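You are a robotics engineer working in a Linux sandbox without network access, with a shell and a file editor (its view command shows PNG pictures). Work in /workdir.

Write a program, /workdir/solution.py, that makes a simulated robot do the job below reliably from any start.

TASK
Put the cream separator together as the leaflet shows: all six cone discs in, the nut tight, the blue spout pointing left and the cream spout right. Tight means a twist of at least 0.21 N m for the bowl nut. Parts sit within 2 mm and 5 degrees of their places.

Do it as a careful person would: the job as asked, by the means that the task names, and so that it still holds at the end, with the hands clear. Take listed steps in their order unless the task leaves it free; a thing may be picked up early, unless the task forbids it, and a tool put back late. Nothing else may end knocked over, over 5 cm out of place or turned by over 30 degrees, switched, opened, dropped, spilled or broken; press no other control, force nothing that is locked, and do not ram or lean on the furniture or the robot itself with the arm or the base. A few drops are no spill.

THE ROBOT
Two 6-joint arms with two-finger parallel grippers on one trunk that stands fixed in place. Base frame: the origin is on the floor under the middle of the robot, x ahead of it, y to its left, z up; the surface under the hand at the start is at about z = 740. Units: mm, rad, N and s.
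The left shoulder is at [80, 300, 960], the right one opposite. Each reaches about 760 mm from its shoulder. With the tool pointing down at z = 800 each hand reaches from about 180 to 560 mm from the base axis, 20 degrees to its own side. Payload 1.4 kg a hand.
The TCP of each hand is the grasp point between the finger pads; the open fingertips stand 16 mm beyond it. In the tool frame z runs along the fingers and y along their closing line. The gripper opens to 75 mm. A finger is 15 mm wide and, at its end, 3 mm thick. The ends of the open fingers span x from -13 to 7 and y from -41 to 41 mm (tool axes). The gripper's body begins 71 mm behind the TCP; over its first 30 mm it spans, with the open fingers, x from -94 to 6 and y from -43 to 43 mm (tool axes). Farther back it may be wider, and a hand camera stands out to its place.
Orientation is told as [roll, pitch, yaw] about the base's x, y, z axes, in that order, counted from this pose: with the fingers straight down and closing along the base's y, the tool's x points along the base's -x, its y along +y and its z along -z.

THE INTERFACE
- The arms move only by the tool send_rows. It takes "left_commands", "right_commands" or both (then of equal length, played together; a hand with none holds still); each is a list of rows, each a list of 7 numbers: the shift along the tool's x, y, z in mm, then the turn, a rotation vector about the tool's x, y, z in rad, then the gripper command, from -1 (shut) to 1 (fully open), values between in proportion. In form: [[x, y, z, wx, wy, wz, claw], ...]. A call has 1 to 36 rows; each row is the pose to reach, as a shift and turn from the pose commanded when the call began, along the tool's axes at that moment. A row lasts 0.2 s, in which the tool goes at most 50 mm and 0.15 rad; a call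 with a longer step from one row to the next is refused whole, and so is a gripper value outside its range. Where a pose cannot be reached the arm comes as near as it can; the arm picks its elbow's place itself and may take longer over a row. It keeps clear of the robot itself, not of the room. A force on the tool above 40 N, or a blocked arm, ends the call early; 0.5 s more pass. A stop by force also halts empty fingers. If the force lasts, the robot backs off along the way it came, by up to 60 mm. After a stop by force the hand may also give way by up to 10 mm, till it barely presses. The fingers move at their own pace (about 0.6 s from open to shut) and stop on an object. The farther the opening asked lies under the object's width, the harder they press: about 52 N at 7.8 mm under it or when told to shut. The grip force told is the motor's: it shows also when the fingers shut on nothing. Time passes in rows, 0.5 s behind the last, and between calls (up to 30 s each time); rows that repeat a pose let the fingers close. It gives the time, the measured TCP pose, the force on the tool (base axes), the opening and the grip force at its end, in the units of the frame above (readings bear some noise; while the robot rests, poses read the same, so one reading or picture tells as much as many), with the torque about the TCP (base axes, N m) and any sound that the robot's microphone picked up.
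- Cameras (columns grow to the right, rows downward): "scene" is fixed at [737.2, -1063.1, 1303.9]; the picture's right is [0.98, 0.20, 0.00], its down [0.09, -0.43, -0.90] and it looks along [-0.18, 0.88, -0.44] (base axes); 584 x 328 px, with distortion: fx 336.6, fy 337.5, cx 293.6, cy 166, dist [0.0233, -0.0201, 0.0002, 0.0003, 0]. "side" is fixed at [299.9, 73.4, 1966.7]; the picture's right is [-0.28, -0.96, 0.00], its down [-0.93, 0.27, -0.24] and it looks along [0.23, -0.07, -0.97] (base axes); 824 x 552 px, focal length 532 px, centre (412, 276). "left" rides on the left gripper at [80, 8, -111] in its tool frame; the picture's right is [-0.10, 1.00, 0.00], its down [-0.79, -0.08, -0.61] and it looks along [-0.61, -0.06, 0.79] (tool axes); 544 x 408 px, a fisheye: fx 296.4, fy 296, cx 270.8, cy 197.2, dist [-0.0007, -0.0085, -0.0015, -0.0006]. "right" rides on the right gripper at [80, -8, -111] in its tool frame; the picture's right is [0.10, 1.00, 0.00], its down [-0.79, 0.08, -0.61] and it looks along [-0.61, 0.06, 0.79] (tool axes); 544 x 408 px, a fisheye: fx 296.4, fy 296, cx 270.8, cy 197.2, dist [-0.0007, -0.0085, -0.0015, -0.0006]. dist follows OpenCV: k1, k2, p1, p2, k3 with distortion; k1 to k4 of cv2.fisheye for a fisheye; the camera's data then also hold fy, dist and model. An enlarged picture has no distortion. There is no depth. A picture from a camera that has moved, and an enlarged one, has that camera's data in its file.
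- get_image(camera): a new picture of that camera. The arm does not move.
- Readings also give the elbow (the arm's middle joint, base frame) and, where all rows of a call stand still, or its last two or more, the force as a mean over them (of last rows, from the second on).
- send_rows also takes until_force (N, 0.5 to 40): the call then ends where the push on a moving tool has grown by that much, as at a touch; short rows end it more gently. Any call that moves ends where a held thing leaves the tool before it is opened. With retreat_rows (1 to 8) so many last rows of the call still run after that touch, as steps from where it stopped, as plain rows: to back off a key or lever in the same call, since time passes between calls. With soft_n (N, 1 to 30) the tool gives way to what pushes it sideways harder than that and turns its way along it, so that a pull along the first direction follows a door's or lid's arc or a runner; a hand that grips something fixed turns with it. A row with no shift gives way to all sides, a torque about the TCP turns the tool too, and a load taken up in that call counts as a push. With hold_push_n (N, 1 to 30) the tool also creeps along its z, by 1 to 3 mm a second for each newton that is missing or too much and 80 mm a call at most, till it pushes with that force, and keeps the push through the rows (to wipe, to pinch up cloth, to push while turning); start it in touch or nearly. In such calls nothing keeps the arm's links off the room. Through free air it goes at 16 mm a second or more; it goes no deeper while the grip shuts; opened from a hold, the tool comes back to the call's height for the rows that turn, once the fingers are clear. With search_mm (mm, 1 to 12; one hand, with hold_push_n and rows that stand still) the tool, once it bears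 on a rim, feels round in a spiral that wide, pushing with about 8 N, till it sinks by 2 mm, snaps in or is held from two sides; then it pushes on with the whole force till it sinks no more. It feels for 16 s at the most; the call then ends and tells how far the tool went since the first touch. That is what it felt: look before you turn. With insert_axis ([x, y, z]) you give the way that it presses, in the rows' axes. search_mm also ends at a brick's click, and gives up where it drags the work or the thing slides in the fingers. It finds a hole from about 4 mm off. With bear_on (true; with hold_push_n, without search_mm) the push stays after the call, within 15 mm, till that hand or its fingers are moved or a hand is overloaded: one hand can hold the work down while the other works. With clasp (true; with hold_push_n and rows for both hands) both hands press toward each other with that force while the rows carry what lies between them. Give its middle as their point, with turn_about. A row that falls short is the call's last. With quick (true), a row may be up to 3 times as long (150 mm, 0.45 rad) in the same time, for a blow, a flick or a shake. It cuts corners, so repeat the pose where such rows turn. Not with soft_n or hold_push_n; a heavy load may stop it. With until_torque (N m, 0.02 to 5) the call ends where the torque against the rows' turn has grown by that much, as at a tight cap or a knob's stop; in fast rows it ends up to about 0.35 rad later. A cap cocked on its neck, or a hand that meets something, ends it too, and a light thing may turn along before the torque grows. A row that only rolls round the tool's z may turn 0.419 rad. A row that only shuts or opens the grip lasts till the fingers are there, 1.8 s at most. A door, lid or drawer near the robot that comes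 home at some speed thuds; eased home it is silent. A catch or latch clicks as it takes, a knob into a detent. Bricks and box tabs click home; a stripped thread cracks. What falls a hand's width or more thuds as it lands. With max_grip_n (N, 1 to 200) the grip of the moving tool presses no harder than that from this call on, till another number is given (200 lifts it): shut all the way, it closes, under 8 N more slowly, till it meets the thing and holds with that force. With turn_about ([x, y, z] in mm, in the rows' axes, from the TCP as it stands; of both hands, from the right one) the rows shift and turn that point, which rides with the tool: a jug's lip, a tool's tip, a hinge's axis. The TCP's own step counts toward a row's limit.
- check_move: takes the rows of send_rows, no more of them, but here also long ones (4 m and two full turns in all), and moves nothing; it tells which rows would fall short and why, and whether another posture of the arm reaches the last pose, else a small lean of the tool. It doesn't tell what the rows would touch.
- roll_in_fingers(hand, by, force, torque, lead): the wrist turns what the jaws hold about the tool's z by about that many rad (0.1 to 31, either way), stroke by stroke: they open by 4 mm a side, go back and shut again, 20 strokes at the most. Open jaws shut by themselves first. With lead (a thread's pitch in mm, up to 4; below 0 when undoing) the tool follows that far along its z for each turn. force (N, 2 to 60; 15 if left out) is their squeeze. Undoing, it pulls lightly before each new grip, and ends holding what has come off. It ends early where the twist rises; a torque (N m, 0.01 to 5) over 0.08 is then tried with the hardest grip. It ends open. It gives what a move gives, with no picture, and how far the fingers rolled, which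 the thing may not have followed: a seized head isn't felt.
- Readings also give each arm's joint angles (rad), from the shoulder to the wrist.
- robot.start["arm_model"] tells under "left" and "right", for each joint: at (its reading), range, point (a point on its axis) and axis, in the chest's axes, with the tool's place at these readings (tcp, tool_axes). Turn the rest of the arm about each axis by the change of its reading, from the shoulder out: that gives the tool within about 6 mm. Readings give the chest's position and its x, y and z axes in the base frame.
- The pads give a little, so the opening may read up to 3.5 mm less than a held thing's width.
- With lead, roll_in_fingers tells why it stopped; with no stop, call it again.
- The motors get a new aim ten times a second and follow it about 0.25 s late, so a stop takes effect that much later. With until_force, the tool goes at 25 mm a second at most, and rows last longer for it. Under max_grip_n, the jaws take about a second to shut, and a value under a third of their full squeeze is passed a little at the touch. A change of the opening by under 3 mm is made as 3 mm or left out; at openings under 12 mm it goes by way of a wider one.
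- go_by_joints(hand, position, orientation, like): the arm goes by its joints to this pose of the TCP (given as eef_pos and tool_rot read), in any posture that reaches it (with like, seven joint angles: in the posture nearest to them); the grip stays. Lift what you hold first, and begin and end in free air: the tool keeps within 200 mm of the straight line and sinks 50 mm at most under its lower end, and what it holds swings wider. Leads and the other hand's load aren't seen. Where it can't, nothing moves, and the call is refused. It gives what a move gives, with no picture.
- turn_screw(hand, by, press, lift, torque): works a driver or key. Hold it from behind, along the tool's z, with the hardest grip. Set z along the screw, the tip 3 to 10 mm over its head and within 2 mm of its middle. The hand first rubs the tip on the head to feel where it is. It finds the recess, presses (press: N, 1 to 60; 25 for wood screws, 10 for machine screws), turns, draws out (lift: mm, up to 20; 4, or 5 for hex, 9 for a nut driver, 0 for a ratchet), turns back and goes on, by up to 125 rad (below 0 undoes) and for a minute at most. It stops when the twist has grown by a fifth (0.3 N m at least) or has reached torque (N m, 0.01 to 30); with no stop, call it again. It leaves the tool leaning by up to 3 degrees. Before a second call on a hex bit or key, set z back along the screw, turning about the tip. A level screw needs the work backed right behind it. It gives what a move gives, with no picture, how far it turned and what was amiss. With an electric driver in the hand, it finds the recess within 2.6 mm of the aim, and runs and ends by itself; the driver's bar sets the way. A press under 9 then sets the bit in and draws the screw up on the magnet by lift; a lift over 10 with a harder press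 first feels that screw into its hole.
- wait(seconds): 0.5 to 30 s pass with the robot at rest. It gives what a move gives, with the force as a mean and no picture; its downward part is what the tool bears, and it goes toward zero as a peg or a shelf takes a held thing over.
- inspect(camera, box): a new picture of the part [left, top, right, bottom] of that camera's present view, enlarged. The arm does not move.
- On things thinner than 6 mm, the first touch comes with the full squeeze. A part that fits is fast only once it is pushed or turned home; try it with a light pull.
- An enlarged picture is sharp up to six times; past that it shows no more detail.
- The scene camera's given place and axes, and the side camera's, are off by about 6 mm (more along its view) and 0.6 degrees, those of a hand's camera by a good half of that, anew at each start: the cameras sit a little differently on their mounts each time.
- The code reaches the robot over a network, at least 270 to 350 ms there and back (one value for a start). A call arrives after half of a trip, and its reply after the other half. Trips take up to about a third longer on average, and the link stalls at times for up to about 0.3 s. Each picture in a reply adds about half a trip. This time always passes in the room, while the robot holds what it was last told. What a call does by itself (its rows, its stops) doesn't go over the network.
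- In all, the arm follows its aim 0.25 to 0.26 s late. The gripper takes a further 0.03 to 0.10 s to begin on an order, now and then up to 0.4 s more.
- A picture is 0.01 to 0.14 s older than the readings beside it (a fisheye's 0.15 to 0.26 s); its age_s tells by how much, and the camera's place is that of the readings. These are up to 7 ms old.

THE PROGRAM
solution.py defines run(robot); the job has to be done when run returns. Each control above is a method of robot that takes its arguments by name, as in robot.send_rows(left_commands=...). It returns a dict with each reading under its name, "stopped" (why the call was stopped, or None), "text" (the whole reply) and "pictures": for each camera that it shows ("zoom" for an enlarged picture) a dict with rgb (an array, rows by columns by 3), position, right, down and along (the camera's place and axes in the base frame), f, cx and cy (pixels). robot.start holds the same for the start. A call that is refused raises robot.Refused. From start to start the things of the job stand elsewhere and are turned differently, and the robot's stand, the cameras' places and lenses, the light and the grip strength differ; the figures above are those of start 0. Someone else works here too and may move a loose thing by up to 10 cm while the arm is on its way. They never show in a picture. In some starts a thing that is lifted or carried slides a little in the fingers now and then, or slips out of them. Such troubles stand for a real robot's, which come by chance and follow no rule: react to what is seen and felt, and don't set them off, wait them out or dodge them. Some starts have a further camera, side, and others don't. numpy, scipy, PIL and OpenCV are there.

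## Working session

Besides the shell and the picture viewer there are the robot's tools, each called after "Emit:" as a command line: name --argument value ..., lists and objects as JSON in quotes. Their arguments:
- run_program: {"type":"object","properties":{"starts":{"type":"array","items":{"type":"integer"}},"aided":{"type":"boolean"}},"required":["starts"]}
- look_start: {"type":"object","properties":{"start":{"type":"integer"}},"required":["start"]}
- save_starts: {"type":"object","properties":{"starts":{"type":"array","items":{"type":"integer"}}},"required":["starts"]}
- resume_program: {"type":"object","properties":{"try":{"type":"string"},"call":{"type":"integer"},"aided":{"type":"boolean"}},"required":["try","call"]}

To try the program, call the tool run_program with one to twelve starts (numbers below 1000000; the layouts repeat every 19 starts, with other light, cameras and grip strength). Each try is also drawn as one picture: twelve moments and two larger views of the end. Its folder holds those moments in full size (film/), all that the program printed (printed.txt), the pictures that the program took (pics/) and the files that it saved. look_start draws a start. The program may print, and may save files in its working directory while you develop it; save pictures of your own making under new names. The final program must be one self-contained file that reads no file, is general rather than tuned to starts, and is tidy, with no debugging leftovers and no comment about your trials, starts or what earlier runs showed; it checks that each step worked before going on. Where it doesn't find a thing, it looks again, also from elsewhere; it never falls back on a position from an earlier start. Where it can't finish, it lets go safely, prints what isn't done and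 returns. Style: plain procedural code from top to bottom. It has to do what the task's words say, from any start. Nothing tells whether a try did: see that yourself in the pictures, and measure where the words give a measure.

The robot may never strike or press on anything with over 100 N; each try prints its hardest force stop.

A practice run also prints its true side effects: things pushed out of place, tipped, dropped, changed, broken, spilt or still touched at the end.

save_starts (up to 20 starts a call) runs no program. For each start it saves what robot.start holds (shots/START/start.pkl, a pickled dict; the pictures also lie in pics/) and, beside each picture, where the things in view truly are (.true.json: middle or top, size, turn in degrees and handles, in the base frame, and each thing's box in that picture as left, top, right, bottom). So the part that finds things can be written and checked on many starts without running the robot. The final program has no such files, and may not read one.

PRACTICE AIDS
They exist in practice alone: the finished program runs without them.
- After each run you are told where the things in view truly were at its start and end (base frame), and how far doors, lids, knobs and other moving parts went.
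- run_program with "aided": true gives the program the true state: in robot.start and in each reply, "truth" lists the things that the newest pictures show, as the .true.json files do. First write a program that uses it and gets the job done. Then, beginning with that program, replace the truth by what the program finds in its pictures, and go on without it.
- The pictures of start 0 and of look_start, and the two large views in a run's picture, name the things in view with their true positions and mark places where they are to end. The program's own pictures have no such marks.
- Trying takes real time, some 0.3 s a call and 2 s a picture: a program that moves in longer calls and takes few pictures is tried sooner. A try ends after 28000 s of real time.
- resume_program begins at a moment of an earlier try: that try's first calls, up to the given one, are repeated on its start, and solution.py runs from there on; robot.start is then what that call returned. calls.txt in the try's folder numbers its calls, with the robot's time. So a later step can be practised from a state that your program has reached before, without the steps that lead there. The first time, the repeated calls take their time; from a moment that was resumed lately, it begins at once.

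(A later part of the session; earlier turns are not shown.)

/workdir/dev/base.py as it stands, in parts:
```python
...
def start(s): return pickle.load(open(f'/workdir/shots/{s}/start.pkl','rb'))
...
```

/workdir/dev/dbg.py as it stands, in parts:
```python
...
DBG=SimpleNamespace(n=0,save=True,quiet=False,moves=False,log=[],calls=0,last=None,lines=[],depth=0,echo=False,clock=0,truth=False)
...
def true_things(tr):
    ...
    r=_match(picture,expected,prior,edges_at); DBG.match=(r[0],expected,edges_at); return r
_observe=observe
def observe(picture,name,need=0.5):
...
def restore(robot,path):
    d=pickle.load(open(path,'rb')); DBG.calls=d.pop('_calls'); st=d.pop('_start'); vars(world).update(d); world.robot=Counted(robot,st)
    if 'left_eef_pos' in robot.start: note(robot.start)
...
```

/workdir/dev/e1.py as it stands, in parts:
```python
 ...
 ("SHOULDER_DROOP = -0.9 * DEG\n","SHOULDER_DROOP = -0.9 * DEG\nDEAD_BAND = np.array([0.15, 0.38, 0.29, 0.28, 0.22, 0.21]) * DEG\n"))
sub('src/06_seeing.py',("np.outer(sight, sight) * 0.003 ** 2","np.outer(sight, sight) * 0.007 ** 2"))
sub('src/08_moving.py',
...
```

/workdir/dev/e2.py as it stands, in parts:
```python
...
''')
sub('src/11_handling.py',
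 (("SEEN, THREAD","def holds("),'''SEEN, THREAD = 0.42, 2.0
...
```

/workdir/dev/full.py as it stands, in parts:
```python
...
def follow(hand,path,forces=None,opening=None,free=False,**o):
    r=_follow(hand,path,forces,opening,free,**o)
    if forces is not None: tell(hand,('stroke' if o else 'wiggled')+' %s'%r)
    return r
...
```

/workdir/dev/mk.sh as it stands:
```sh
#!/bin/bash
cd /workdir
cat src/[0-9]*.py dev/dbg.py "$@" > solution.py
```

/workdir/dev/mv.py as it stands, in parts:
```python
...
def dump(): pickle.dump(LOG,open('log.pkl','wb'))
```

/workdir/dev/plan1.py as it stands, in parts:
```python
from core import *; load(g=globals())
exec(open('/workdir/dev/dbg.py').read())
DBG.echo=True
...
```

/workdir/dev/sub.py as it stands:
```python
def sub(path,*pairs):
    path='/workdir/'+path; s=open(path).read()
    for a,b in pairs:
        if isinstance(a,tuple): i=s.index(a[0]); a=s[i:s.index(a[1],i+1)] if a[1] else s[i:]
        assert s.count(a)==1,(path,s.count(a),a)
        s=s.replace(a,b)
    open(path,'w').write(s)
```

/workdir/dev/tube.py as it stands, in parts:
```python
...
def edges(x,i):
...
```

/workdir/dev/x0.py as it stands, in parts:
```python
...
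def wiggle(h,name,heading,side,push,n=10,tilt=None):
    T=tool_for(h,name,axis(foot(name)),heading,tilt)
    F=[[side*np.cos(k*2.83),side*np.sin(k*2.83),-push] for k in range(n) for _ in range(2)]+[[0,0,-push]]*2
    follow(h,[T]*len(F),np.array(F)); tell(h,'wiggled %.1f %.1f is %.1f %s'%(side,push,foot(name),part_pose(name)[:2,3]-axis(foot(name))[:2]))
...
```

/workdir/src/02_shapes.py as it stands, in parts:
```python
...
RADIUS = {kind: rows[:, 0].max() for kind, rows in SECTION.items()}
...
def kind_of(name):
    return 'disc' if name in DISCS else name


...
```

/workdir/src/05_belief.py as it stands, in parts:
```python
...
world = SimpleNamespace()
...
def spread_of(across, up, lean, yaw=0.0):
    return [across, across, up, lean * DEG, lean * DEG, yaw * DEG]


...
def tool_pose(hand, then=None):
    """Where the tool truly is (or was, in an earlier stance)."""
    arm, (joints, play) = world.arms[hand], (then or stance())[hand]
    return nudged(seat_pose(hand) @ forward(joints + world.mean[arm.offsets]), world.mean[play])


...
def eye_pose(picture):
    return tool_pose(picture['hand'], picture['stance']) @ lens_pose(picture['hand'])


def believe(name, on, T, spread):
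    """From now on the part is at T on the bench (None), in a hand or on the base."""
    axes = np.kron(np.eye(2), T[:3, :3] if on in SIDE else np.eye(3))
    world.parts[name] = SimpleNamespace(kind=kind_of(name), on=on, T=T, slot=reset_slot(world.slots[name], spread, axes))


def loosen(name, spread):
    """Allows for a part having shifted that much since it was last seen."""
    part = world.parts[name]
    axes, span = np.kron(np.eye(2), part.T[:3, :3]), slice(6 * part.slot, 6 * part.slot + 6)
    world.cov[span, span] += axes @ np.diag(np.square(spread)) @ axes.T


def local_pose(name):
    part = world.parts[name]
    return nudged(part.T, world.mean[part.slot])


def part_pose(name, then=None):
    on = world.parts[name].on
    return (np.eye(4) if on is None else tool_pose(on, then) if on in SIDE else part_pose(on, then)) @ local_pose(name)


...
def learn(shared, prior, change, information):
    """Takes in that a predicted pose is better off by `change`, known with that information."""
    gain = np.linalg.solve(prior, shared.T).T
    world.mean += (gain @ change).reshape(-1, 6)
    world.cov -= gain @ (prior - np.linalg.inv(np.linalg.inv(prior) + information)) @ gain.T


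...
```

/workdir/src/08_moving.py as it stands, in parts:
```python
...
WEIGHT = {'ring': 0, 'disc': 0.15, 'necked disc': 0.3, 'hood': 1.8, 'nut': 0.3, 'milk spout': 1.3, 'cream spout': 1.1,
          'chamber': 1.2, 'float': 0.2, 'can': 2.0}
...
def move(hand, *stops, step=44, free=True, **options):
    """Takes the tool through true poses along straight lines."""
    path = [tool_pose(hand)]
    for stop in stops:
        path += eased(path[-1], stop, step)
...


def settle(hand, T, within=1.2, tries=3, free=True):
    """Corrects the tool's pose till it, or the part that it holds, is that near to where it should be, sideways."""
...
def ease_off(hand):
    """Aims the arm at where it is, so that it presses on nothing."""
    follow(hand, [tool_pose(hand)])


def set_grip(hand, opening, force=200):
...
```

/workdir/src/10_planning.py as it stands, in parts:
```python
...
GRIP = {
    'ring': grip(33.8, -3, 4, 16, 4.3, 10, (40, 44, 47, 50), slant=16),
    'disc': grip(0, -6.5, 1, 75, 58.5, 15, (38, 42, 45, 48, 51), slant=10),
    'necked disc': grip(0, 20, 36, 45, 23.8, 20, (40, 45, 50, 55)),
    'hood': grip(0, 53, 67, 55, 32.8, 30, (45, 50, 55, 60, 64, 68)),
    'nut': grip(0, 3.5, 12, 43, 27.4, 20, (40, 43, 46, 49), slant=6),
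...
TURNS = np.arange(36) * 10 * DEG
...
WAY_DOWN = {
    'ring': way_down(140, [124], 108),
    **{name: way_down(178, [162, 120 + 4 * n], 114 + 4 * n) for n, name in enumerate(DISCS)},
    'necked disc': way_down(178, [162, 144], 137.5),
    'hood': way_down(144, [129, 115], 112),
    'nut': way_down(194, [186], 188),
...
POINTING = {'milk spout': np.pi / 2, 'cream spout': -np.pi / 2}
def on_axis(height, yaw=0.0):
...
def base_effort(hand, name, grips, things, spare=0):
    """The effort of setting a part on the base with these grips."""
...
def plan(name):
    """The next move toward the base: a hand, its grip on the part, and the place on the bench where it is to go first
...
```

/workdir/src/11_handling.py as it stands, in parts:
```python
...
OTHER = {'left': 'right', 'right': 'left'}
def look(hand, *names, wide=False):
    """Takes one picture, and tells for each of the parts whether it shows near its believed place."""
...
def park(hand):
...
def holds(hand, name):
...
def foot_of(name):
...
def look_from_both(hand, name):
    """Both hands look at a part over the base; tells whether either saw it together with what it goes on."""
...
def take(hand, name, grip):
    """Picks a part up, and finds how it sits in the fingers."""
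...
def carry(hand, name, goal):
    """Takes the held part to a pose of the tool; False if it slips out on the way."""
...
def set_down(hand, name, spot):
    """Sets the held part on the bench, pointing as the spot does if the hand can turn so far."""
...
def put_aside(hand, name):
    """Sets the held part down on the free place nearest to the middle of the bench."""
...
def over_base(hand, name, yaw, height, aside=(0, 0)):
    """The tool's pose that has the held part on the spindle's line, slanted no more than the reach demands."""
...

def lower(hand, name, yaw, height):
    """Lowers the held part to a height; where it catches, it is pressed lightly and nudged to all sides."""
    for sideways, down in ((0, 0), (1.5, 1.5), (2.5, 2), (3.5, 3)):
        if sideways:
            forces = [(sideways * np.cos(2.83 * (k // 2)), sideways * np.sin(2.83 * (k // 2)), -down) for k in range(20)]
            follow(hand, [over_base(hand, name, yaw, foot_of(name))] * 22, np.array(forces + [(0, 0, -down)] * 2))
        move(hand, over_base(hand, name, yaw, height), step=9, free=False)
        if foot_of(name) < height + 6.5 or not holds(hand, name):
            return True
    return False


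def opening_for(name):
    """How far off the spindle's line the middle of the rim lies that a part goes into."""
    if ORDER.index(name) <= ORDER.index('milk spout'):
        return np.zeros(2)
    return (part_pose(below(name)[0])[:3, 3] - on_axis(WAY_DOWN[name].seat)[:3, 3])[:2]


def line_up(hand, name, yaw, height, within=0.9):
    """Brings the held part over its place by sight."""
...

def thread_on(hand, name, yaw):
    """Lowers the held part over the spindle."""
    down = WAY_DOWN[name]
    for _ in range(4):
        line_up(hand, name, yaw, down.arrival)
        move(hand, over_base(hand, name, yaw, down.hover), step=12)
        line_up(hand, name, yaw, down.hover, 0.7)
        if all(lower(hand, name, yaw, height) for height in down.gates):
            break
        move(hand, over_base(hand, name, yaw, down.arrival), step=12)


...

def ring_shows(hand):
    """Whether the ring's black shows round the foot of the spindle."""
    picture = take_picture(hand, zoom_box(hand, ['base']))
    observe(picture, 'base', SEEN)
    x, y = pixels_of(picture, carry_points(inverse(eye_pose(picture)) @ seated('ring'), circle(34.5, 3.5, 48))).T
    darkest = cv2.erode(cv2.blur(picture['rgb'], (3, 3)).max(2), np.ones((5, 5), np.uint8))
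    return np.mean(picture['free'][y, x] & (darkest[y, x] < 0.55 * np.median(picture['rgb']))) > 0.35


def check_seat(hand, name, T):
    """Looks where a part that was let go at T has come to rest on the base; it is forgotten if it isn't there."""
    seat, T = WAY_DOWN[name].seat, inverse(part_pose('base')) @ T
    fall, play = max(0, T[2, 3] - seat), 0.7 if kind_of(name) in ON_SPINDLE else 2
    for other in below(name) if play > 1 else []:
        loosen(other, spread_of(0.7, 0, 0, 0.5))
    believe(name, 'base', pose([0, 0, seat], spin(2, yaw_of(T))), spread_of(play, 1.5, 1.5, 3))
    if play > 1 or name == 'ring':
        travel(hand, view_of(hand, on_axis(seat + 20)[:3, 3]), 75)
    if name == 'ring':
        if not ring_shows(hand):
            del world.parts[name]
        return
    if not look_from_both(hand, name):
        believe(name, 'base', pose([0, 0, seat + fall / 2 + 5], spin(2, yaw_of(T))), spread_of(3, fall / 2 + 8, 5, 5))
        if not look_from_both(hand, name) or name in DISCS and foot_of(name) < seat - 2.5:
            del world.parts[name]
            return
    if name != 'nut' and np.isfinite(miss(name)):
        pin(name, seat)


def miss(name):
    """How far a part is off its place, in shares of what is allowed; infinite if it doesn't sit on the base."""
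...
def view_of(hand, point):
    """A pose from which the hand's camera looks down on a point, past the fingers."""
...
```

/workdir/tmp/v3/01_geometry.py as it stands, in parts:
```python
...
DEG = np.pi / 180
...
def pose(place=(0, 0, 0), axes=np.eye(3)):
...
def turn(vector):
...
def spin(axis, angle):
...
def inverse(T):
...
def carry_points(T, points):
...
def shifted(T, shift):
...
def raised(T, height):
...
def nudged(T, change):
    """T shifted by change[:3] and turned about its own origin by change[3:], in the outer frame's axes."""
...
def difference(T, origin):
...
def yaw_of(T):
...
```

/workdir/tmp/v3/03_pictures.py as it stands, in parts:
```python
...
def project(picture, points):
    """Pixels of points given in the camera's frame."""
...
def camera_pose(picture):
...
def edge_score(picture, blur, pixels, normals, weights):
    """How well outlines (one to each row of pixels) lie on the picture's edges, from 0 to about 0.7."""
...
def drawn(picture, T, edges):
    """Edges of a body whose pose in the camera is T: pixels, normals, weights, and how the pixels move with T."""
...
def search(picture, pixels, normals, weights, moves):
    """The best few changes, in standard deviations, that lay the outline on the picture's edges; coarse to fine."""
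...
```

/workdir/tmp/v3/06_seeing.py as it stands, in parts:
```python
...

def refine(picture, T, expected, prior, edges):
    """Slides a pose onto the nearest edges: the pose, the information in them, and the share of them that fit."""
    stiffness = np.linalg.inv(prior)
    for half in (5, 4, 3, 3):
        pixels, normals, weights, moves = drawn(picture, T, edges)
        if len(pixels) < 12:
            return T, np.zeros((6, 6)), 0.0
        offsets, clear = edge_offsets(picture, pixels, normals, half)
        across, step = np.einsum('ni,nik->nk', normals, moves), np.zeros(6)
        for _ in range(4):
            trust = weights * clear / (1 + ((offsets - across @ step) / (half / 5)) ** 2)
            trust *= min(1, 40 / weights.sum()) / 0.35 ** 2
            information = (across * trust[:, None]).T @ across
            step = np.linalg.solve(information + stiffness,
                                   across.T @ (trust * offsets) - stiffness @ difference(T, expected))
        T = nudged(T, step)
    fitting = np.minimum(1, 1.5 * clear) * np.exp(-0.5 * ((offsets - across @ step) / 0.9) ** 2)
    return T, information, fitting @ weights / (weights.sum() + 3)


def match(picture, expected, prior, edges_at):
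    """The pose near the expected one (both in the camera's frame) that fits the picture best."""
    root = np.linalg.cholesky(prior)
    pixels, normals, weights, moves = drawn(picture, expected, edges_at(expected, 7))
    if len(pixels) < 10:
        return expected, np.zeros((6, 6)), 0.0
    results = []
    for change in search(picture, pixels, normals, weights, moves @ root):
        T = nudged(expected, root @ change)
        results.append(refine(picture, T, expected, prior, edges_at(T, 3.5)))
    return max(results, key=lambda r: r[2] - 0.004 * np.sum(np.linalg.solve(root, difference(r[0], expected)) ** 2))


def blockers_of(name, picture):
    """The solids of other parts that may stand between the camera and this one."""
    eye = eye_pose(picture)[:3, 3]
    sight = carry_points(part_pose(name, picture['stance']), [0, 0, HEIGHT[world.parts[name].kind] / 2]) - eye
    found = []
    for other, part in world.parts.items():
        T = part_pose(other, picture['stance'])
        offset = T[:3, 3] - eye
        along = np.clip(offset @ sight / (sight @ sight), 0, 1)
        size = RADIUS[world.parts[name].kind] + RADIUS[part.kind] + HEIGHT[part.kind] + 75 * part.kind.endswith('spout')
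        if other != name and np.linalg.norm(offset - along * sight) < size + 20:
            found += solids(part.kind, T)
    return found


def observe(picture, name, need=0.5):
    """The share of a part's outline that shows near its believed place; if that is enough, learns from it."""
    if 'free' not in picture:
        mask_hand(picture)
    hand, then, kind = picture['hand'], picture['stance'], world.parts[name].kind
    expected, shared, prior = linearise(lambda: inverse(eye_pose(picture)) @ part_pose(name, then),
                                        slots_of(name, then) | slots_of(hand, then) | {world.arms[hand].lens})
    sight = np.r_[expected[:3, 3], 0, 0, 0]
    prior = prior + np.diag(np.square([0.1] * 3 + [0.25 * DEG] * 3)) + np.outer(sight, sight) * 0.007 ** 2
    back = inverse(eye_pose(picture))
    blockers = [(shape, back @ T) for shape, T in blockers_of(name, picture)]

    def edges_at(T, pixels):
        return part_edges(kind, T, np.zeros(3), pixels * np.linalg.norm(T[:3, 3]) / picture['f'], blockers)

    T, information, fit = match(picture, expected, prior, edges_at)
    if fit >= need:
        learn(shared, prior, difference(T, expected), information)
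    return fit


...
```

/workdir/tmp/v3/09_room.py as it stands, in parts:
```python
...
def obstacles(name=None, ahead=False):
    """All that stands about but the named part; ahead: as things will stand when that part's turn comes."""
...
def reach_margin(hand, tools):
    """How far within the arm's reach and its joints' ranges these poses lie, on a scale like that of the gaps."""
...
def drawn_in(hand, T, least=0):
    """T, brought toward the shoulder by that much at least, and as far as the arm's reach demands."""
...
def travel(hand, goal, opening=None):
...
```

View /workdir/tmp/a.png

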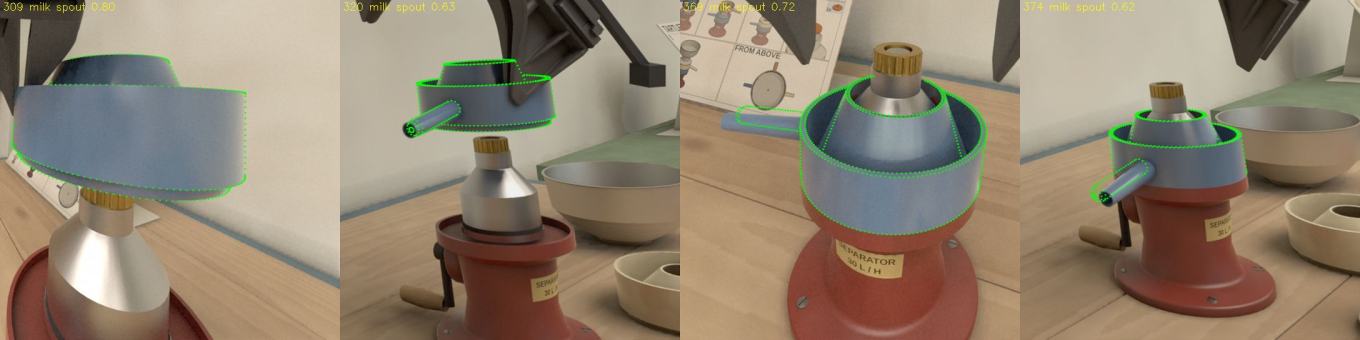

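```bash
cd /workdir; cat > dev/up.py <<'E'
import sys,glob,re,os
for d in sorted(glob.glob('/workdir/runs/%s*'%sys.argv[1])):
    L=open(d+'/trace.txt').read().split('\n'); n=0; print(os.path.basename(d)[4:]); last=''
    for i,l in enumerate(L):
        if '> set_on' in l: n=0; nest=False
        if ' lined ' in l: n+=1
        if ' nested ' in l: nest=True
        m=re.search(r'LETGO (milk|cream|chamber|can|float)\D*\[(.*?)\] axis \[(.*?)\](.*)',l)
        if m: last='%s x%d%s go[%s] ax[%s]'%(m[1],n-1,'' if nest else ' NOT',' '.join(m[2].split()),' '.join(m[3].split()))
        m=re.search(r'SITS (milk|cream|chamber|can|float)\D*? (\S+)(?: \[(.*?)\] lean (\S+) yaw (\S+))?$',l)
        if m and (len(sys.argv)<3 or m[1] in sys.argv[2:]):
            t=[x for x in L[i+1].split('TRUTH')[-1].split('axis')[0].split('|') if m[1] in x]
            print('  ',last,'->',m[2],'[%s]'%' '.join((m[3] or '').split()),m[5] if m[1] in 'milk cream' else '','T',' '.join(t[0].split()[1:]).replace('spout','') if t else '')
E
python dev/up.py 035 milk cream chamber can
```

```text
start38
   milk x1 go[-0.2 -0.1 100.3] ax[-0.1 -0.2] -> 0.20 [-0.4 -0.2 100.4] 89.9 T  [ 595. -100.] z840 t0 y90.0
   cream x1 go[-0.3 0.4 138.6] ax[-0.1 -0.2] -> 0.48 [-0.7 -0.6 136.2] -90.8 T  [ 594.6 -100. ] z876 t0 y-91.0
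   chamber x2 go[-0.1 -0.1 173.2] ax[0. 0.3] -> 0.46 [-0.5 0.7 172.3]  T [595. -99.] z912 t0
   can x2 go[-0.2 0.4 222.] ax[-0.2 -0.1] -> 0.73 [-1.4 0.4 220.1]  T [ 595. -100.] z960 t0
   can x1 go[-1. 0.7 221.4] ax[0.1 -0.] -> 0.53 [-1.1 0.1 220.]  T [ 595. -100.] z960 t0
start39
   milk x3 go[-0.1 0.4 101.4] ax[0. 0.] -> 0.22 [-0.3 -0.3 100.2] 89.2 T  [ 645.2 -149.9] z840 t0 y95.0
   cream x1 go[-0.1 -0.2 139.2] ax[-0.1 -0.1] -> 0.58 [-1.1 -0.2 136.] -87.6 T  [ 643.7 -151. ] z876 t0 y-88.0
   chamber x4 go[0.3 0.7 176.2] ax[-0.2 -0.2] -> inf [0.3 -0.2 175.8]  T [ 646. -150.] z916 t0
   chamber x2 go[0.3 0.2 173.8] ax[-0.1 -0.] -> 0.62 [-0.8 -1. 171.9]  T [ 645. -151.] z912 t0
   can x1 go[-0.2 -0. 223.] ax[-0. -0.1] -> 0.94 [-1.9 -0.1 219.8]  T [ 644. -151.] z960 t0
   can x1 go[-0.1 0.5 221.1] ax[0.1 -0.2] -> 0.50 [-0.9 0.3 219.8]  T [ 645. -151.] z960 t0
start40
   milk x1 go[0.3 0. 102.6] ax[-0. 0.3] -> 1.01 [-1.1 -1.7 100.8] 89.3 T  [ 594.4 -101. ] z840 t0 y89.0
   milk x1 go[-0.2 -0.4 101.8] ax[0.2 0.] -> 0.17 [-0.2 0.3 100.6] 90.1 T  [ 596. -100.] z840 t0 y90.0
   cream x1 go[0.1 0.1 136.1] ax[-0.1 -0.1] -> 0.52 [-0. 1. 136.] -90.1 T  [596. -99.] z876 t0 y-90.0
   chamber x2 go[0.3 0.8 173.6] ax[0.1 -0.1] -> 0.67 [-0.1 1.3 172.4]  T [595. -99.] z912 t0
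   can x1 go[-0.2 0.6 222.7] ax[0.1 0.] -> 1.06 [-1.6 1.4 219.7]  T [595. -99.] z960 t0
   can x2 go[-0.4 1.3 221.4] ax[0. 0.] -> 1.16 [-1.7 1.6 219.7]  T [595. -99.] z960 t0
   can x1 go[0.2 1. 223.] ax[0. -0.2] -> 0.49 [-1. 0.1 220.1]  T [ 595. -100.] z960 t0
start43
   milk x1 go[0.1 0.3 103.6] ax[-0.3 -0.2] -> 1.03 [-2. -0.3 100.7] 89.3 T  [594. -1.] z840 t0 y90.0
   milk x1 go[-0.3 -0.4 101.1] ax[0.1 0.1] -> 0.32 [-0. -0.6 100.6] 88.6 T  [596.4 -1. ] z840 t0 y89.0
   cream x1 go[0.1 -0.3 138.9] ax[-0.1 0.1] -> 0.29 [-0.2 0.5 136.] -89.8 T  [596. 0.] z876 t0 y-90.0
   chamber x1 go[0.3 -0.4 175.4] ax[0. 0.] -> 0.17 [0.1 -0.3 172.]  T [595. -1.] z912 t0
   can x8 NOT go[3.7 1.1 228.4] ax[-0.9 -0.7] -> 0.42 [-0.7 0.5 220.]  T [595. 0.] z960 t0
start47
   milk x1 go[0.2 -0.3 101.6] ax[0.1 -0.] -> 0.57 [-0.9 -0.6 99.7] 88.8 T  [ 594.7 -101. ] z840 t0 y88.0
   cream x1 go[-0.5 -1. 137.8] ax[0. -0.] -> 0.86 [-0.8 -1.5 136.] -88.2 T  [ 594.7 -100. ] z876 t0 y-88.0
   cream x1 go[-0.2 -0.2 138.9] ax[0. -0.1] -> 0.75 [-1.3 -0.7 136.] -89.1 T  [ 594.4 -100. ] z876 t0 y-89.0
   chamber x2 go[0.7 0.4 175.4] ax[-0.5 -0.2] -> inf [1.5 0.8 175.6]  T [597. -99.] z915 t1
   chamber x3 go[0.3 -0.2 173.9] ax[-0.1 -0.1] -> 0.12 [0.1 -0.2 172.1]  T [ 596. -101.] z912 t0
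   can x1 go[0.2 0.2 221.1] ax[-0.1 -0.1] -> 0.44 [-0.7 0.6 219.5]  T [ 595. -100.] z960 t0
start48
   milk x2 go[0. -0.1 102.] ax[0.3 -0.4] -> 0.59 [0.3 1.1 100.4] 89.0 T  [646.4 51. ] z840 t0 y89.0
   cream x1 go[0.4 0.7 138.1] ax[-0.1 -0.1] -> 0.20 [-0.3 0.3 136.3] -89.5 T  [646.4 50. ] z876 t0 y-89.0
   chamber x8 go[2.7 2.9 178.1] ax[-0.7 -0.5] -> inf [2.1 2.7 176.8]  T [647. 51.] z911 t4
   chamber x7 go[1.6 0.9 174.] ax[0. -0.] -> 0.05 [-0.1 -0.1 172.4]  T [646. 50.] z912 t0
   can x2 go[0. -0.2 221.4] ax[-0.1 0.2] -> 0.38 [-0.6 -0.5 219.8]  T [646. 50.] z960 t0
start50
   milk x1 go[-0.1 -0.3 100.6] ax[-0.1 0.1] -> 1.32 [-1.9 -1.8 100.7] 89.8 T  [644. -51.] z840 t0 y90.0
   milk x1 go[-0.1 0.1 100.7] ax[-0.1 0.1] -> 0.91 [-1.8 0.3 100.7] 89.2 T  [644.4 -49. ] z840 t0 y89.0
   milk x2 go[-0.4 -0.2 101.3] ax[0.2 -0.] -> 0.62 [0.2 -1.2 100.7] 89.2 T  [646.4 -50. ] z840 t0 y89.0
   cream x1 go[0.2 -0.8 136.9] ax[0. 0.] -> 0.80 [0.2 -1.6 136.4] -89.1 T  [646.4 -50. ] z876 t0 y-89.0
   cream x2 go[-0.3 -0.5 138.9] ax[0.2 -0.1] -> 0.65 [-0.2 -1.3 136.4] -89.1 T  [646.4 -50. ] z876 t0 y-89.0
   chamber x8 NOT go[2.8 -0.4 178.3] ax[-1.1 -0.2] -> inf [2.9 -0.4 176.7]  T [647. -50.] z910 t4
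   chamber x5 go[0.3 0.1 173.3] ax[0. -0.] -> 0.15 [-0.3 -0.1 172.4]  T [646. -50.] z912 t0
   can x1 go[0.6 -0.2 220.4] ax[-0. 0.3] -> 0.35 [-0. 0.7 219.9]  T [645. -50.] z960 t0
start55
   milk x1 go[-0.4 -0.2 102.6] ax[0.1 0.] -> 0.86 [-1.7 -0.5 100.7] 89.9 T  [ 593.4 -200. ] z840 t0 y89.0
   milk x1 go[0.3 -0.1 100.6] ax[-0. -0.] -> 0.38 [0.5 -0.6 100.4] 89.6 T  [ 595.4 -201. ] z840 t0 y89.0
   cream x1 go[1. -0.1 137.7] ax[-0. 0.] -> 0.58 [1.2 0.1 136.4] -89.0 T  [ 595.4 -200. ] z876 t0 y-89.0
   chamber x2 go[0.2 0.4 172.8] ax[0.1 0.2] -> 0.18 [0.3 0.1 172.4]  T [ 595. -200.] z912 t0
   can x1 go[0.5 0.4 223.] ax[-0.2 0.1] -> 0.48 [-0.8 0.6 220.]  T [ 594. -200.] z960 t0
```

```bash
cd /workdir; awk '/> set_on .* chamber/{f=1} /SITS chamber/{if(f)exit} f' runs/035_start50/trace.txt | grep -E "chamber|cream" | cut -c1-125 | sed 's/  */ /g; s/ inno.*//; s/ fit / /; s/ OK at//; s/see#//;s/ yaw.*//' | head -48
```

```text
[742] > set_on right chamber
[745] 448 r w chamber 0.50 [646.8 -46.4 948.2] axis [-5.4 -1.8]
[745] 449 r w cream spout 0.72 [644.3 -54.2 877.5] axis [-0.3 0.1]
[746] 451 l z cream spout 0.72 [643.1 -52.7 878.1] axis [-0.3 -0.2]
[746] 452 l z chamber 0.47 [644.9 -46.4 948.2] axis [-5.9 -2.7]
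[749] 453 r w chamber 0.86 [651.9 -52.3 946.2] axis [-2.6 -1.9]
[749] 454 r w cream spout 0.75 [644.4 -54.2 877.5] axis [-0.4 0.2]
[750] 456 l z cream spout 0.72 [643.2 -52.8 878.1] axis [-0.3 -0.1]
[750] 457 l z chamber 0.82 [649.8 -51. 946.2] axis [-2.5 -1.9]
[755] 458 r w chamber 0.83 [645.8 -53.9 945.2] axis [-1.5 -0.1]
[755] 459 r w cream spout 0.82 [644.3 -54. 877.5] axis [-0.3 0.2]
[756] 461 l z cream spout 0.72 [642.9 -52.3 878.3] axis [-0.3 -0.1]
[756] 462 l z chamber 0.82 [644.8 -54.7 945.3] axis [-1.6 -0. ]
[757] lined chamber [ 0.7 -1.9 204.6] axis [-1.3 -0.4]
[759] 463 r w chamber 0.87 [643.8 -52.1 924.9] axis [-0.3 0.1]
[759] 464 r w cream spout 0.90 [644.3 -53.8 877.6] axis [-0.5 0.1]
[760] 466 l z cream spout 0.74 [643.3 -52.8 878. ] axis [-0.3 -0.1]
[760] 467 l z chamber 0.81 [642.8 -52.9 925. ] axis [-0.4 0.1]
[761] lined chamber [ 0. -0.6 183.7] axis [-0. -0.]
[765] 468 r w chamber 0.86 [646.2 -48.9 919.8] axis [-1.2 -0.8]
[765] 469 r w cream spout 0.87 [644.1 -53.9 877.7] axis [-0.6 0. ]
[766] 471 l z cream spout 0.70 [645. -55.2 877.3] axis [-0.2 0.1]
[766] 472 l z chamber 0.78 [644.9 -47.8 920.1] axis [-1.3 -0.9]
[768] 473 r w chamber 0.88 [643.7 -52.2 923.4] axis [-0.4 0.1]
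[768] 474 r w cream spout 0.89 [644.2 -53.9 877.7] axis [-0.5 0.1]
[769] 476 l z cream spout 0.76 [644. -53.8 877.7] axis [-0.4 0. ]
[769] 477 l z chamber 0.82 [642.3 -51.9 923. ] axis [-0.4 0.2]
[771] lined chamber [ 0.5 -0.7 182.6] axis [-0.2 -0.1]
[775] 478 r w chamber 0.88 [647.2 -53.9 919.5] axis [-1.1 -0.3]
[775] 479 r w cream spout 0.90 [644.2 -53.9 877.6] axis [-0.4 0.1]
[776] 481 l z cream spout 0.74 [644.9 -54.9 877.4] axis [-0.2 0.1]
[776] 482 l z chamber 0.78 [645.6 -52.2 919.9] axis [-1.2 -0.3]
[778] 483 r w chamber 0.86 [645.2 -54.9 923.4] axis [-0.5 0. ]
[778] 484 r w cream spout 0.92 [644.3 -53.8 877.6] axis [-0.5 0.1]
[779] 486 l z cream spout 0.73 [643.9 -53.4 877.8] axis [-0.3 -0.1]
[779] 487 l z chamber 0.82 [644.1 -54.7 923.2] axis [-0.5 0.1]
[780] lined chamber [ -0.2 -0.8 183.8] axis [ 0.2 -0.1]
[784] 488 r w chamber 0.88 [647.7 -52.7 919.9] axis [-1.3 -0.1]
[784] 489 r w cream spout 0.89 [644.3 -53.7 877.6] axis [-0.5 0.1]
[785] 491 l z cream spout 0.73 [644. -53.5 877.8] axis [-0.3 0. ]
[785] 492 l z chamber 0.77 [647.1 -53.3 920.2] axis [-1.4 -0. ]
[787] 493 r w chamber 0.88 [645.8 -52.4 920.2] axis [-0.7 0.1]
[787] 494 r w cream spout 0.90 [644.3 -53.6 877.6] axis [-0.5 0.2]
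[788] 496 l z cream spout 0.72 [644.4 -53.9 877.7] axis [-0.3 0. ]
[788] 497 l z chamber 0.76 [645.2 -53.3 920.2] axis [-0.8 0.2]
[790] lined chamber [ -0.1 -1. 182.6] axis [ 0. -0.]
[794] 498 r w chamber 0.85 [644.4 -50.8 918.7] axis [-0.6 -0.1]
[794] 499 r w cream spout 0.86 [644.5 -53.3 877.4] axis [-0.5 0.2]
```

```bash
cd /workdir/dev; python - <<'E'
from sub import sub
sub('src/06_seeing.py',
("def refine(picture, T, expected, prior, edges):","def refine(picture, T, expected, prior, edges_at):"),
("        pixels, normals, weights, moves = drawn(picture, T, edges)\n","        pixels, normals, weights, moves = drawn(picture, T, edges_at(T, 3.5))\n"),
("""        T = nudged(expected, root @ change)
        results.append(refine(picture, T, expected, prior, edges_at(T, 3.5)))
""","""        results.append(refine(picture, nudged(expected, root @ change), expected, prior, edges_at))
"""),
("def blockers_of(",'''def onto_tube(picture, T, edges):
    """A spout's pose, turned about its axis till the tube's outline lies best on the picture's edges."""
    tube = [column[np.hypot(*edges[0][:, :2].T) > 64] for column in edges]
    yaws, scores = np.arange(-12, 12.1, 0.4) * DEG, []
    for yaw in yaws:
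        pixels, normals, weights, _ = drawn(picture, T @ pose(axes=spin(2, yaw)), tube)
        share = edge_score(picture, 2, pixels[None], normals, weights)[0] if weights.sum() > 8 else 0
        scores.append(share - 0.01 * (yaw / (3 * DEG)) ** 2)
    return T @ pose(axes=spin(2, yaws[np.argmax(scores)]))


def blockers_of('''),
("""    if fit >= need:
        learn(shared, prior, difference(T, expected), information)
    return fit
""","""    if kind.endswith('spout') and fit > 0:
        T, information, fit = refine(picture, onto_tube(picture, T, edges_at(T, 3.5)), expected, prior, edges_at)
    if fit >= need:
        learn(shared, prior, difference(T, expected), information)
    return fit
"""))
sub('dev/dbg.py',("_observe=observe","_refine=refine\ndef refine(picture,T,expected,prior,edges_at):\n    r=_refine(picture,T,expected,prior,edges_at); DBG.match=(r[0],expected,edges_at); return r\n_observe=observe"))
E
cat > y4.py <<'E'
def run(robot):
    restore(robot,'/workdir/runs/035_start50/'+CP); name='chamber'; DBG.quiet=True
    step=plan(name); h=step.hand; take(h,name,step.grip)
    costs=base_effort(h,name,pose(axes=spin(2,TURNS))@inverse(local_pose(name)),obstacles(),3); yaw=TURNS[costs.argmin()]
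    down=WAY_DOWN[name]; rim=down.seat+6
    carry(h,name,over_base(h,name,yaw,down.arrival)); line_up(h,name,yaw,down.arrival)
    def at(z,off=(0,0)): return over_base(h,name,yaw,z,opening_for(name)+off)
    def inside(): return foot_of(name)<down.seat+4
    def s0():
        move(h,at(down.seat+1),step=6,free=False); return 1
    def s1():
        move(h,at(rim-1),step=6,free=False)
        for k in range(8):
            if inside(): return k
            follow(h,[at(foot_of(name)-0.5)]*4,np.tile([0,0,-0.6],(4,1)))
        return 9
    def s2():
        move(h,at(rim-1),step=6,free=False)
        for k in range(4):
            if inside(): return k
            a=2.83*(np.arange(16)//2); f=(0.5+0.2*k)
            follow(h,[at(foot_of(name))]*18,np.r_[np.c_[f*np.cos(a),f*np.sin(a),-0.7+0*a],[[0,0,-0.7]]*2])
        return 9
    def tilted(sign):
        T=tool_pose(h); d=T[:2,2]/np.linalg.norm(T[:2,2])*sign; axis=np.r_[-d[1],d[0],0]
        def P(z,off,ang):
            G=at(z,off*d); c=(G@local_pose(name))[:3,3]; return pose(c,turn(axis*ang*DEG))@shifted(G,-c)
        move(h,P(rim+7,-2.5,4),P(rim-0.5,-2.5,4),P(rim-1,1.2,4),P(down.seat+2,0.6,0),step=6,free=False); return 1
    S=[('plain',s0),('servo',s1),('wiggle',s2),('tiltfar',lambda:tilted(1)),('tiltnear',lambda:tilted(-1))]; R={n:[] for n,_ in S}; moved=[]
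    for trial in range(7):
        for n,f in S:
            move(h,at(down.hover+2),step=10)
            for o in ('milk spout','cream spout'): loosen(o,spread_of(.4,0,0,.3))
            loosen(name,spread_of(.5,.5,.5,.5)); look_from_both(h,name); settle(h,at(down.hover),0.7,3); c0=opening_for(name)
            k=f(); z=foot_of(name)-down.seat
            R[n].append('%s%d/%.1f'%('+' if inside() else '-',k,z)); moved.append(c0)
    for i,(n,_) in enumerate(S): print(n,' '.join(R[n]),'| shove',np.linalg.norm(np.diff(moved,axis=0)[i::5],axis=1))
E
cd ..; grep "CHECKPOINT chamber\|CHECKPOINT float" runs/035_start50/trace.txt runs/035_start55/trace.txt
```

```text
runs/035_start50/trace.txt:[729] CHECKPOINT chamber clock 1814
runs/035_start50/trace.txt:[912] CHECKPOINT float clock 2148
runs/035_start55/trace.txt:[557] CHECKPOINT chamber clock 1377
runs/035_start55/trace.txt:[604] CHECKPOINT float clock 1471
```

```bash
cd /workdir; sed -i "1i CP='world_729.pkl'" dev/y4.py; dev/mk.sh dev/full.py dev/y4.py; python -c "import solution"
```

```text
(no output)
```

Emit:
resume_program --try "035_start50" --call 729

```text
start 50: the program ran to its end; ended at 2500 s after 285 calls; force stops 0; side effects: sep chamber is still touched; picture: runs/036_start50/film.png
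truly, at the start (base frame, mm): sealing ring middle [445.0, 375.0, 762.0], turned -89.0 degrees; cone disc middle [448.0, 287.0, 769.0], turned -89.0 degrees; cone disc middle [450.0, 199.0, 769.0], turned -89.0 degrees; cone disc middle [452.0, 111.0, 769.0], turned -89.0 degrees; cone disc middle [535.0, 377.0, 769.0], turned -89.0 degrees; cone disc middle [537.0, 289.0, 769.0], turned -89.0 degrees; cone disc middle [540.0, 201.0, 769.0], turned -89.0 degrees; necked disc middle [542.0, 113.0, 778.0], turned -89.0 degrees; bowl hood middle [534.0, -31.0, 773.0], turned 47.0 degrees; milk spout middle [711.0, 224.0, 770.0], turned -100.0 degrees; cream spout middle [499.0, -287.0, 761.0], turned -92.0 degrees; float chamber middle [787.0, -141.0, 768.0], turned 139.0 degrees; float middle [522.0, -534.0, 752.0], turned 151.0 degrees; milk can middle [745.0, -393.0, 783.0], turned 37.0 degrees; bowl nut middle [448.0, -149.0, 746.0], turned 48.0 degrees; peg board middle [494.0, 244.0, 760.0], turned -89.0 degrees
truly, at the end (base frame, mm): sealing ring middle [646.0, -50.0, 850.0], turned -162.0 degrees; cone disc middle [645.0, -50.0, 867.0], turned -130.0 degrees; cone disc middle [645.0, -50.0, 863.0], turned -129.0 degrees; cone disc middle [645.0, -50.0, 871.0], turned -110.0 degrees; cone disc middle [645.0, -50.0, 878.0], turned -132.0 degrees; cone disc middle [645.0, -50.0, 882.0], turned -110.0 degrees; cone disc middle [645.0, -50.0, 875.0], turned -107.0 degrees; necked disc middle [644.0, -50.0, 895.0], turned -113.0 degrees; bowl hood middle [644.0, -50.0, 885.0], turned 41.0 degrees; milk spout middle [647.0, -13.0, 870.0], turned 90.0 degrees; cream spout middle [648.0, -86.0, 897.0], turned -88.0 degrees; float chamber middle [647.0, -49.0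, 945.0], turned 145.0 degrees; float middle [522.0, -534.0, 752.0], turned 151.0 degrees; milk can middle [745.0, -393.0, 783.0], turned 37.0 degrees; bowl nut middle [645.0, -50.0, 925.0], turned 121.0 degrees; separator crank middle [736.0, -50.0, 769.0], turned to -0.0 degrees (shut 0.0, open 360.0)
truly, parts that move: separator crank turns from 0 (shut) to 360 (open) degrees: -0 at the start, -0 to -0 on the way, -0 at the end
plain -1/5.7 -1/4.7 -1/5.2 -1/4.7 -1/4.4 -1/5.2 -1/4.7 | shove [0.3 0.3 0.6 0.5 0.2 0.3 0.3]
servo -9/5.3 -9/4.8 -9/4.6 -9/4.8 -9/4.4 +7/4.0 -9/4.5 | shove [0.1 0.1 0.1 0.9 0.1 0.1 0.3]
wiggle -9/4.2 -9/4.6 -9/4.6 -9/4.6 -9/4.6 -9/4.3 -9/4.5 | shove [0.2 0.3 0.6 0.9 0.4 0.4 0.3]
tiltfar -1/4.5 -1/4.5 -1/5.1 -1/4.5 -1/4.8 -1/5.0 -1/5.0 | shove [0.9 0.5 0.5 1.  0.1 0.3 0.2]
tiltnear -1/4.8 -1/6.1 -1/4.6 -1/4.5 -1/4.7 -1/4.5 -1/4.7 | shove [0.2 0.5 0.4 0.2 0.1 0.6]
```

```bash
cd /workdir; python - <<'E'
s=open('dev/y4.py').read()
s=s[:s.index("    S=[('plain'")]+'''    def ty():
        t={k:t for k,T,t in true_things(DBG.truth)}; return t['chamber']['yaw'],t['cream spout']['yaw']
    y0=yaw; out=[]
    def ready():
        move(h,at(down.hover+2),step=10)
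        for o in ('milk spout','cream spout'): loosen(o,spread_of(.4,0,0,.3))
        loosen(name,spread_of(.5,.5,.5,.5)); look_from_both(h,name); settle(h,at(down.hover),0.7,3)
    for d in range(-18,19,3):
        yaw=y0+d*DEG
        if reach_margin(h,at(down.hover))<-1: continue
        ready(); a=ty(); s0(); z=foot_of(name)-down.seat; k=0 if inside() else s2()
        print('yaw %d rel %.1f: %.1f -> %d %.1f'%(a[0],(a[0]-a[1])%22.5,z,k,foot_of(name)-down.seat),end=' | ')
    yaw=y0
    for f in (2,4,8):
        ready(); move(h,at(rim-1),step=6,free=False); follow(h,[at(foot_of(name))]*10,np.linspace(0,1,10)[:,None]*[0,0,-f]); z=foot_of(name)-down.seat
        a=2.83*(np.arange(16)//2); follow(h,[at(foot_of(name))]*18,np.r_[np.c_[f*.7*np.cos(a),f*.7*np.sin(a),-f+0*a],[[0,0,-f]]*2]); look_from_both(h,name)
        print('force',f,'%.1f %.1f'%(z,foot_of(name)-down.seat),[t['foot_top_z'] for k,T,t in true_things(DBG.truth) if k=='chamber'])
'''
open('dev/y5.py','w').write(s)
E
dev/mk.sh dev/full.py dev/y5.py; python -c "import solution"
```

```text
(no output)
```

Emit:
resume_program --try "035_start50" --call 729 --aided true

```text
start 50: the program ran to its end; ended at 2196 s after 156 calls; force stops 0; side effects: sep chamber is still touched; picture: runs/037_start50/film.png
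truly, at the start (base frame, mm): sealing ring middle [445.0, 375.0, 762.0], turned -89.0 degrees; cone disc middle [448.0, 287.0, 769.0], turned -89.0 degrees; cone disc middle [450.0, 199.0, 769.0], turned -89.0 degrees; cone disc middle [452.0, 111.0, 769.0], turned -89.0 degrees; cone disc middle [535.0, 377.0, 769.0], turned -89.0 degrees; cone disc middle [537.0, 289.0, 769.0], turned -89.0 degrees; cone disc middle [540.0, 201.0, 769.0], turned -89.0 degrees; necked disc middle [542.0, 113.0, 778.0], turned -89.0 degrees; bowl hood middle [534.0, -31.0, 773.0], turned 47.0 degrees; milk spout middle [711.0, 224.0, 770.0], turned -100.0 degrees; cream spout middle [499.0, -287.0, 761.0], turned -92.0 degrees; float chamber middle [787.0, -141.0, 768.0], turned 139.0 degrees; float middle [522.0, -534.0, 752.0], turned 151.0 degrees; milk can middle [745.0, -393.0, 783.0], turned 37.0 degrees; bowl nut middle [448.0, -149.0, 746.0], turned 48.0 degrees; peg board middle [494.0, 244.0, 760.0], turned -89.0 degrees
truly, at the end (base frame, mm): milk spout middle [644.0, -12.0, 870.0], turned 93.0 degrees; cream spout middle [649.0, -85.0, 897.0], turned -85.0 degrees; float chamber middle [646.0, -49.0, 940.0], turned 143.0 degrees; float middle [522.0, -534.0, 752.0], turned 151.0 degrees; milk can middle [745.0, -393.0, 783.0], turned 37.0 degrees; bowl nut middle [645.0, -50.0, 925.0], turned 121.0 degrees; separator crank middle [736.0, -50.0, 769.0], turned to -0.0 degrees (shut 0.0, open 360.0); peg board middle [493.0, 244.0, 760.0], turned -89.0 degrees
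truly, parts that move: separator crank turns from 0 (shut) to 360 (open) degrees: -0 at the start, -0 to -0 on the way, -0 at the end
yaw 126 rel 12.5: 4.8 -> 9 4.5 | yaw 129 rel 15.5: 4.0 -> 0 4.0 | yaw 132 rel 18.5: 4.3 -> 1 2.3 | yaw 135 rel 0.0: 1.3 -> 0 1.3 | yaw 138 rel 3.0: 4.6 -> 1 0.9 | yaw 141 rel 5.0: 4.1 -> 1 3.6 | yaw 144 rel 8.0: 4.8 -> 9 4.2 | yaw 146 rel 9.0: 5.0 -> 9 4.5 | yaw 149 rel 12.0: 4.6 -> 9 4.2 | yaw 152 rel 16.0: 4.3 -> 1 4.0 | yaw 155 rel 19.0: 0.7 -> 0 0.7 | yaw 158 rel 22.0: 1.7 -> 0 1.7 | yaw 161 rel 2.5: 2.6 -> 0 2.6 | force 2 3.6 4.1 [[915.0, 972.0]]
force 4 2.5 0.1 [[912.0, 969.0]]
force 8 -2.7 -2.6 [[912.0, 969.0]]
```

```bash
cd /workdir/dev; python - <<'E'
from sub import sub
sub('src/06_seeing.py',
(("    sight = np.r_[expected[:3, 3], 0, 0, 0]","    back = inverse(eye_pose(picture))\n    blockers"),""),
("    T, information, fit = match(picture, expected, prior, edges_at)\n    if kind","""    size = np.median(np.r_[np.hypot(*edges_at(expected, 7)[0][:, :2].T), RADIUS[kind]])
    depth = np.r_[expected[:3, 3], 0, 0, 0] * max(0.007, 0.25 / size)
    prior = prior + np.diag(np.square([0.1] * 3 + [0.25 * DEG] * 3)) + np.outer(depth, depth)
    T, information, fit = match(picture, expected, prior, edges_at)
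    if kind"""))
sub('src/11_handling.py',
(("def lower(","def opening_for("),'''def wiggle(hand, tool, sideways, down):
    """Presses the held part lightly down from where it is, and nudges it to all sides."""
    angles = 2.83 * (np.arange(18) // 2)
    forces = np.c_[sideways * np.cos(angles), sideways * np.sin(angles), np.full(18, -down)]
    follow(hand, [tool] * 20, np.vstack([forces, [(0, 0, -down)] * 2]))


def lower(hand, name, yaw, height):
    """Lowers the held part to a height on the spindle; False if it stays caught."""
    for sideways, down in ((0, 0), (1.5, 1.5), (2.5, 2), (3.5, 3)):
        if sideways:
            wiggle(hand, over_base(hand, name, yaw, foot_of(name)), sideways, down)
        move(hand, over_base(hand, name, yaw, height), step=9, free=False)
        if foot_of(name) < height + 6.5 or not holds(hand, name):
            return True
    return False


'''),
(("def thread_on(","def ring_shows("),'''def thread_on(hand, name, yaws):
    """Lowers the held part over the spindle."""
    down = WAY_DOWN[name]
    for yaw in np.resize(yaws, 4):
        line_up(hand, name, yaw, down.arrival)
        move(hand, over_base(hand, name, yaw, down.hover), step=12)
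        line_up(hand, name, yaw, down.hover, 0.7)
        if all(lower(hand, name, yaw, height) for height in down.gates):
            break
        move(hand, over_base(hand, name, yaw, down.arrival), step=12)


def nest(hand, name, yaws):
    """Lowers the held part into the rim beneath it, and there as near to the spindle's line as the play allows.
    Feet and rims are not quite round, so a part that catches is lifted and tried turned by a few degrees."""
    down = WAY_DOWN[name]
    line_up(hand, name, yaws[0], down.arrival, 1.5)
    for yaw in np.resize(yaws, 12):
        move(hand, over_base(hand, name, yaw, down.hover, opening_for(name)), step=12)
        line_up(hand, name, yaw, down.hover, 0.7)
        move(hand, over_base(hand, name, yaw, down.seat + 1.5, opening_for(name)), step=6, free=False)
        if foot_of(name) > down.seat + 2.5:
            wiggle(hand, over_base(hand, name, yaw, foot_of(name), opening_for(name)), 0.5, 0.8)
        loosen(name, spread_of(0.5, 0.5, 0.7, 0.7))
        look_from_both(hand, name)
        if foot_of(name) < down.seat + 3:
            aside = opening_for(name)
            aside *= max(0, 1 - 0.7 / (np.linalg.norm(aside) + 1e-9))
            settle(hand, over_base(hand, name, yaw, down.seat + 1.2, aside), 0.5, 8, free=False)
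            if foot_of(name) < down.seat + 3.5:
                return
        if not holds(hand, name):
            return
        move(hand, raised(tool_pose(hand), 5), step=6, free=False)


def set_on(hand, name):
    """Brings the held part over the spindle, lowers it and lets go; False if it doesn't get there."""
    turns = np.zeros(1) if name in POINTING else np.arange(96) * 3.75 * DEG
    costs = base_effort(hand, name, pose(axes=spin(2, turns)) @ inverse(local_pose(name)), obstacles(), spare=3)
    if not np.isfinite(costs).any():
        put_aside(hand, name)
        return False
    choices = [np.flatnonzero((np.arange(len(turns)) - costs.argmin()) % 6 == k) for k in (0, 2, 4, 1, 5, 3)]
    yaws = [POINTING.get(name, 0) + turns[c[costs[c].argmin()]] for c in choices if np.isfinite(costs[c]).any()]
    if not carry(hand, name, over_base(hand, name, yaws[0], WAY_DOWN[name].arrival)):
        return False
    (thread_on if WAY_DOWN[name].gates else nest)(hand, name, yaws)
    let_go(hand, name)
    return True


'''),
("""    if name != 'nut' and np.isfinite(miss(name)):""","""    if name == 'float':
        park(hand)
        travel(OTHER[hand], view_of(OTHER[hand], on_axis(seat + 20)[:3, 3]), 75)
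        look(OTHER[hand], 'chamber', name)
    if name != 'nut' and np.isfinite(miss(name)):"""))
E
cat > y6.py <<'E'
def run(robot):
    restore(robot,'/workdir/runs/035_start55/'+CP); name='milk spout'; DBG.quiet=True; DBG.save=False
    global let_go
    R={0:[],1:[],2:[]}
    def lg(h,n):
        way=GRIP[kind_of(n)]; a=(inverse(part_pose('base'))@part_pose(n))[:3,3]
        loosen(n,spread_of(.7,.7,.5,.5)); look_from_both(h,n); b=(inverse(part_pose('base'))@part_pose(n))[:3,3]; DBG.pre=(a,b)
        if V==2: follow(h,[tool_pose(h)]*6,np.linspace(0,1,6)[:,None]*[0,0,-WEIGHT[n]-0.5])
        if V==1: set_grip(h,way.opening)
        believe(n,None,part_pose(n),spread_of(2,4,2,2))
        if V==0: ease_off(h)
        if V!=1: set_grip(h,way.opening)
        move(h,drawn_in(h,raised(tool_pose(h),way.top-way.low+25)),step=15)
    old=let_go; let_go=lg
    for trial in range(15):
        V=trial%3; step=plan(name)
        if step.spot is not None: print('relay'); break
        if take(step.hand,name,step.grip) and set_on(step.hand,name):
            check_seat(step.hand,name,part_pose(name)); T=local_pose(name); a,b=DBG.pre
            R[V].append('%s%s>%s y%.0f'%(b[:2]-a[:2],b-[0,0,100],T[:2,3]-b[:2],yaw_of(T)/DEG))
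    for v in R: print(v,*R[v],sep=' | ')
    let_go=old; DBG.quiet=False
    for n in ('milk spout','cream spout','chamber'): fit(n)
    name='float'; data=[]
    for trial in range(6):
        step=plan(name)
        if step.spot is not None: take(step.hand,name,step.grip); set_down(step.hand,name,step.spot); step=plan(name)
        if take(step.hand,name,step.grip) and set_on(step.hand,name):
            pre=(inverse(part_pose('base'))@part_pose(name))[:2,3]
            check_seat(step.hand,name,part_pose(name)); park('left'); park('right')
            p=world.robot.start['pictures']['side']; c=project(p,carry_points(inverse(camera_pose(p)),on_axis(220)[:3,3]))
            r=world.robot.inspect(camera='side',box=[int(c[0]-35),int(c[1]-35),int(c[0]+35),int(c[1]+35)])
            t={k:T[:2,3] for k,T,t in true_things(r['truth'])}
            data.append((r['pictures']['zoom'],part_pose('chamber'),part_pose('float')))
            print(step.hand,'pre',pre,'post',local_pose(name)[:2,3],'chamber',local_pose('chamber')[:2,3],'true',t.get('float'),t.get('chamber'))
    pickle.dump(data,open('side.pkl','wb'))
E
cd ..; n=$(grep "CHECKPOINT milk" runs/035_start55/trace.txt | sed -E 's/\[([0-9]+)\].*/\1/'); echo $n; sed -i "1i CP='world_$n.pkl'" dev/y6.py; dev/mk.sh dev/full.py dev/y6.py; python -c "import solution"
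```

```text
445
```

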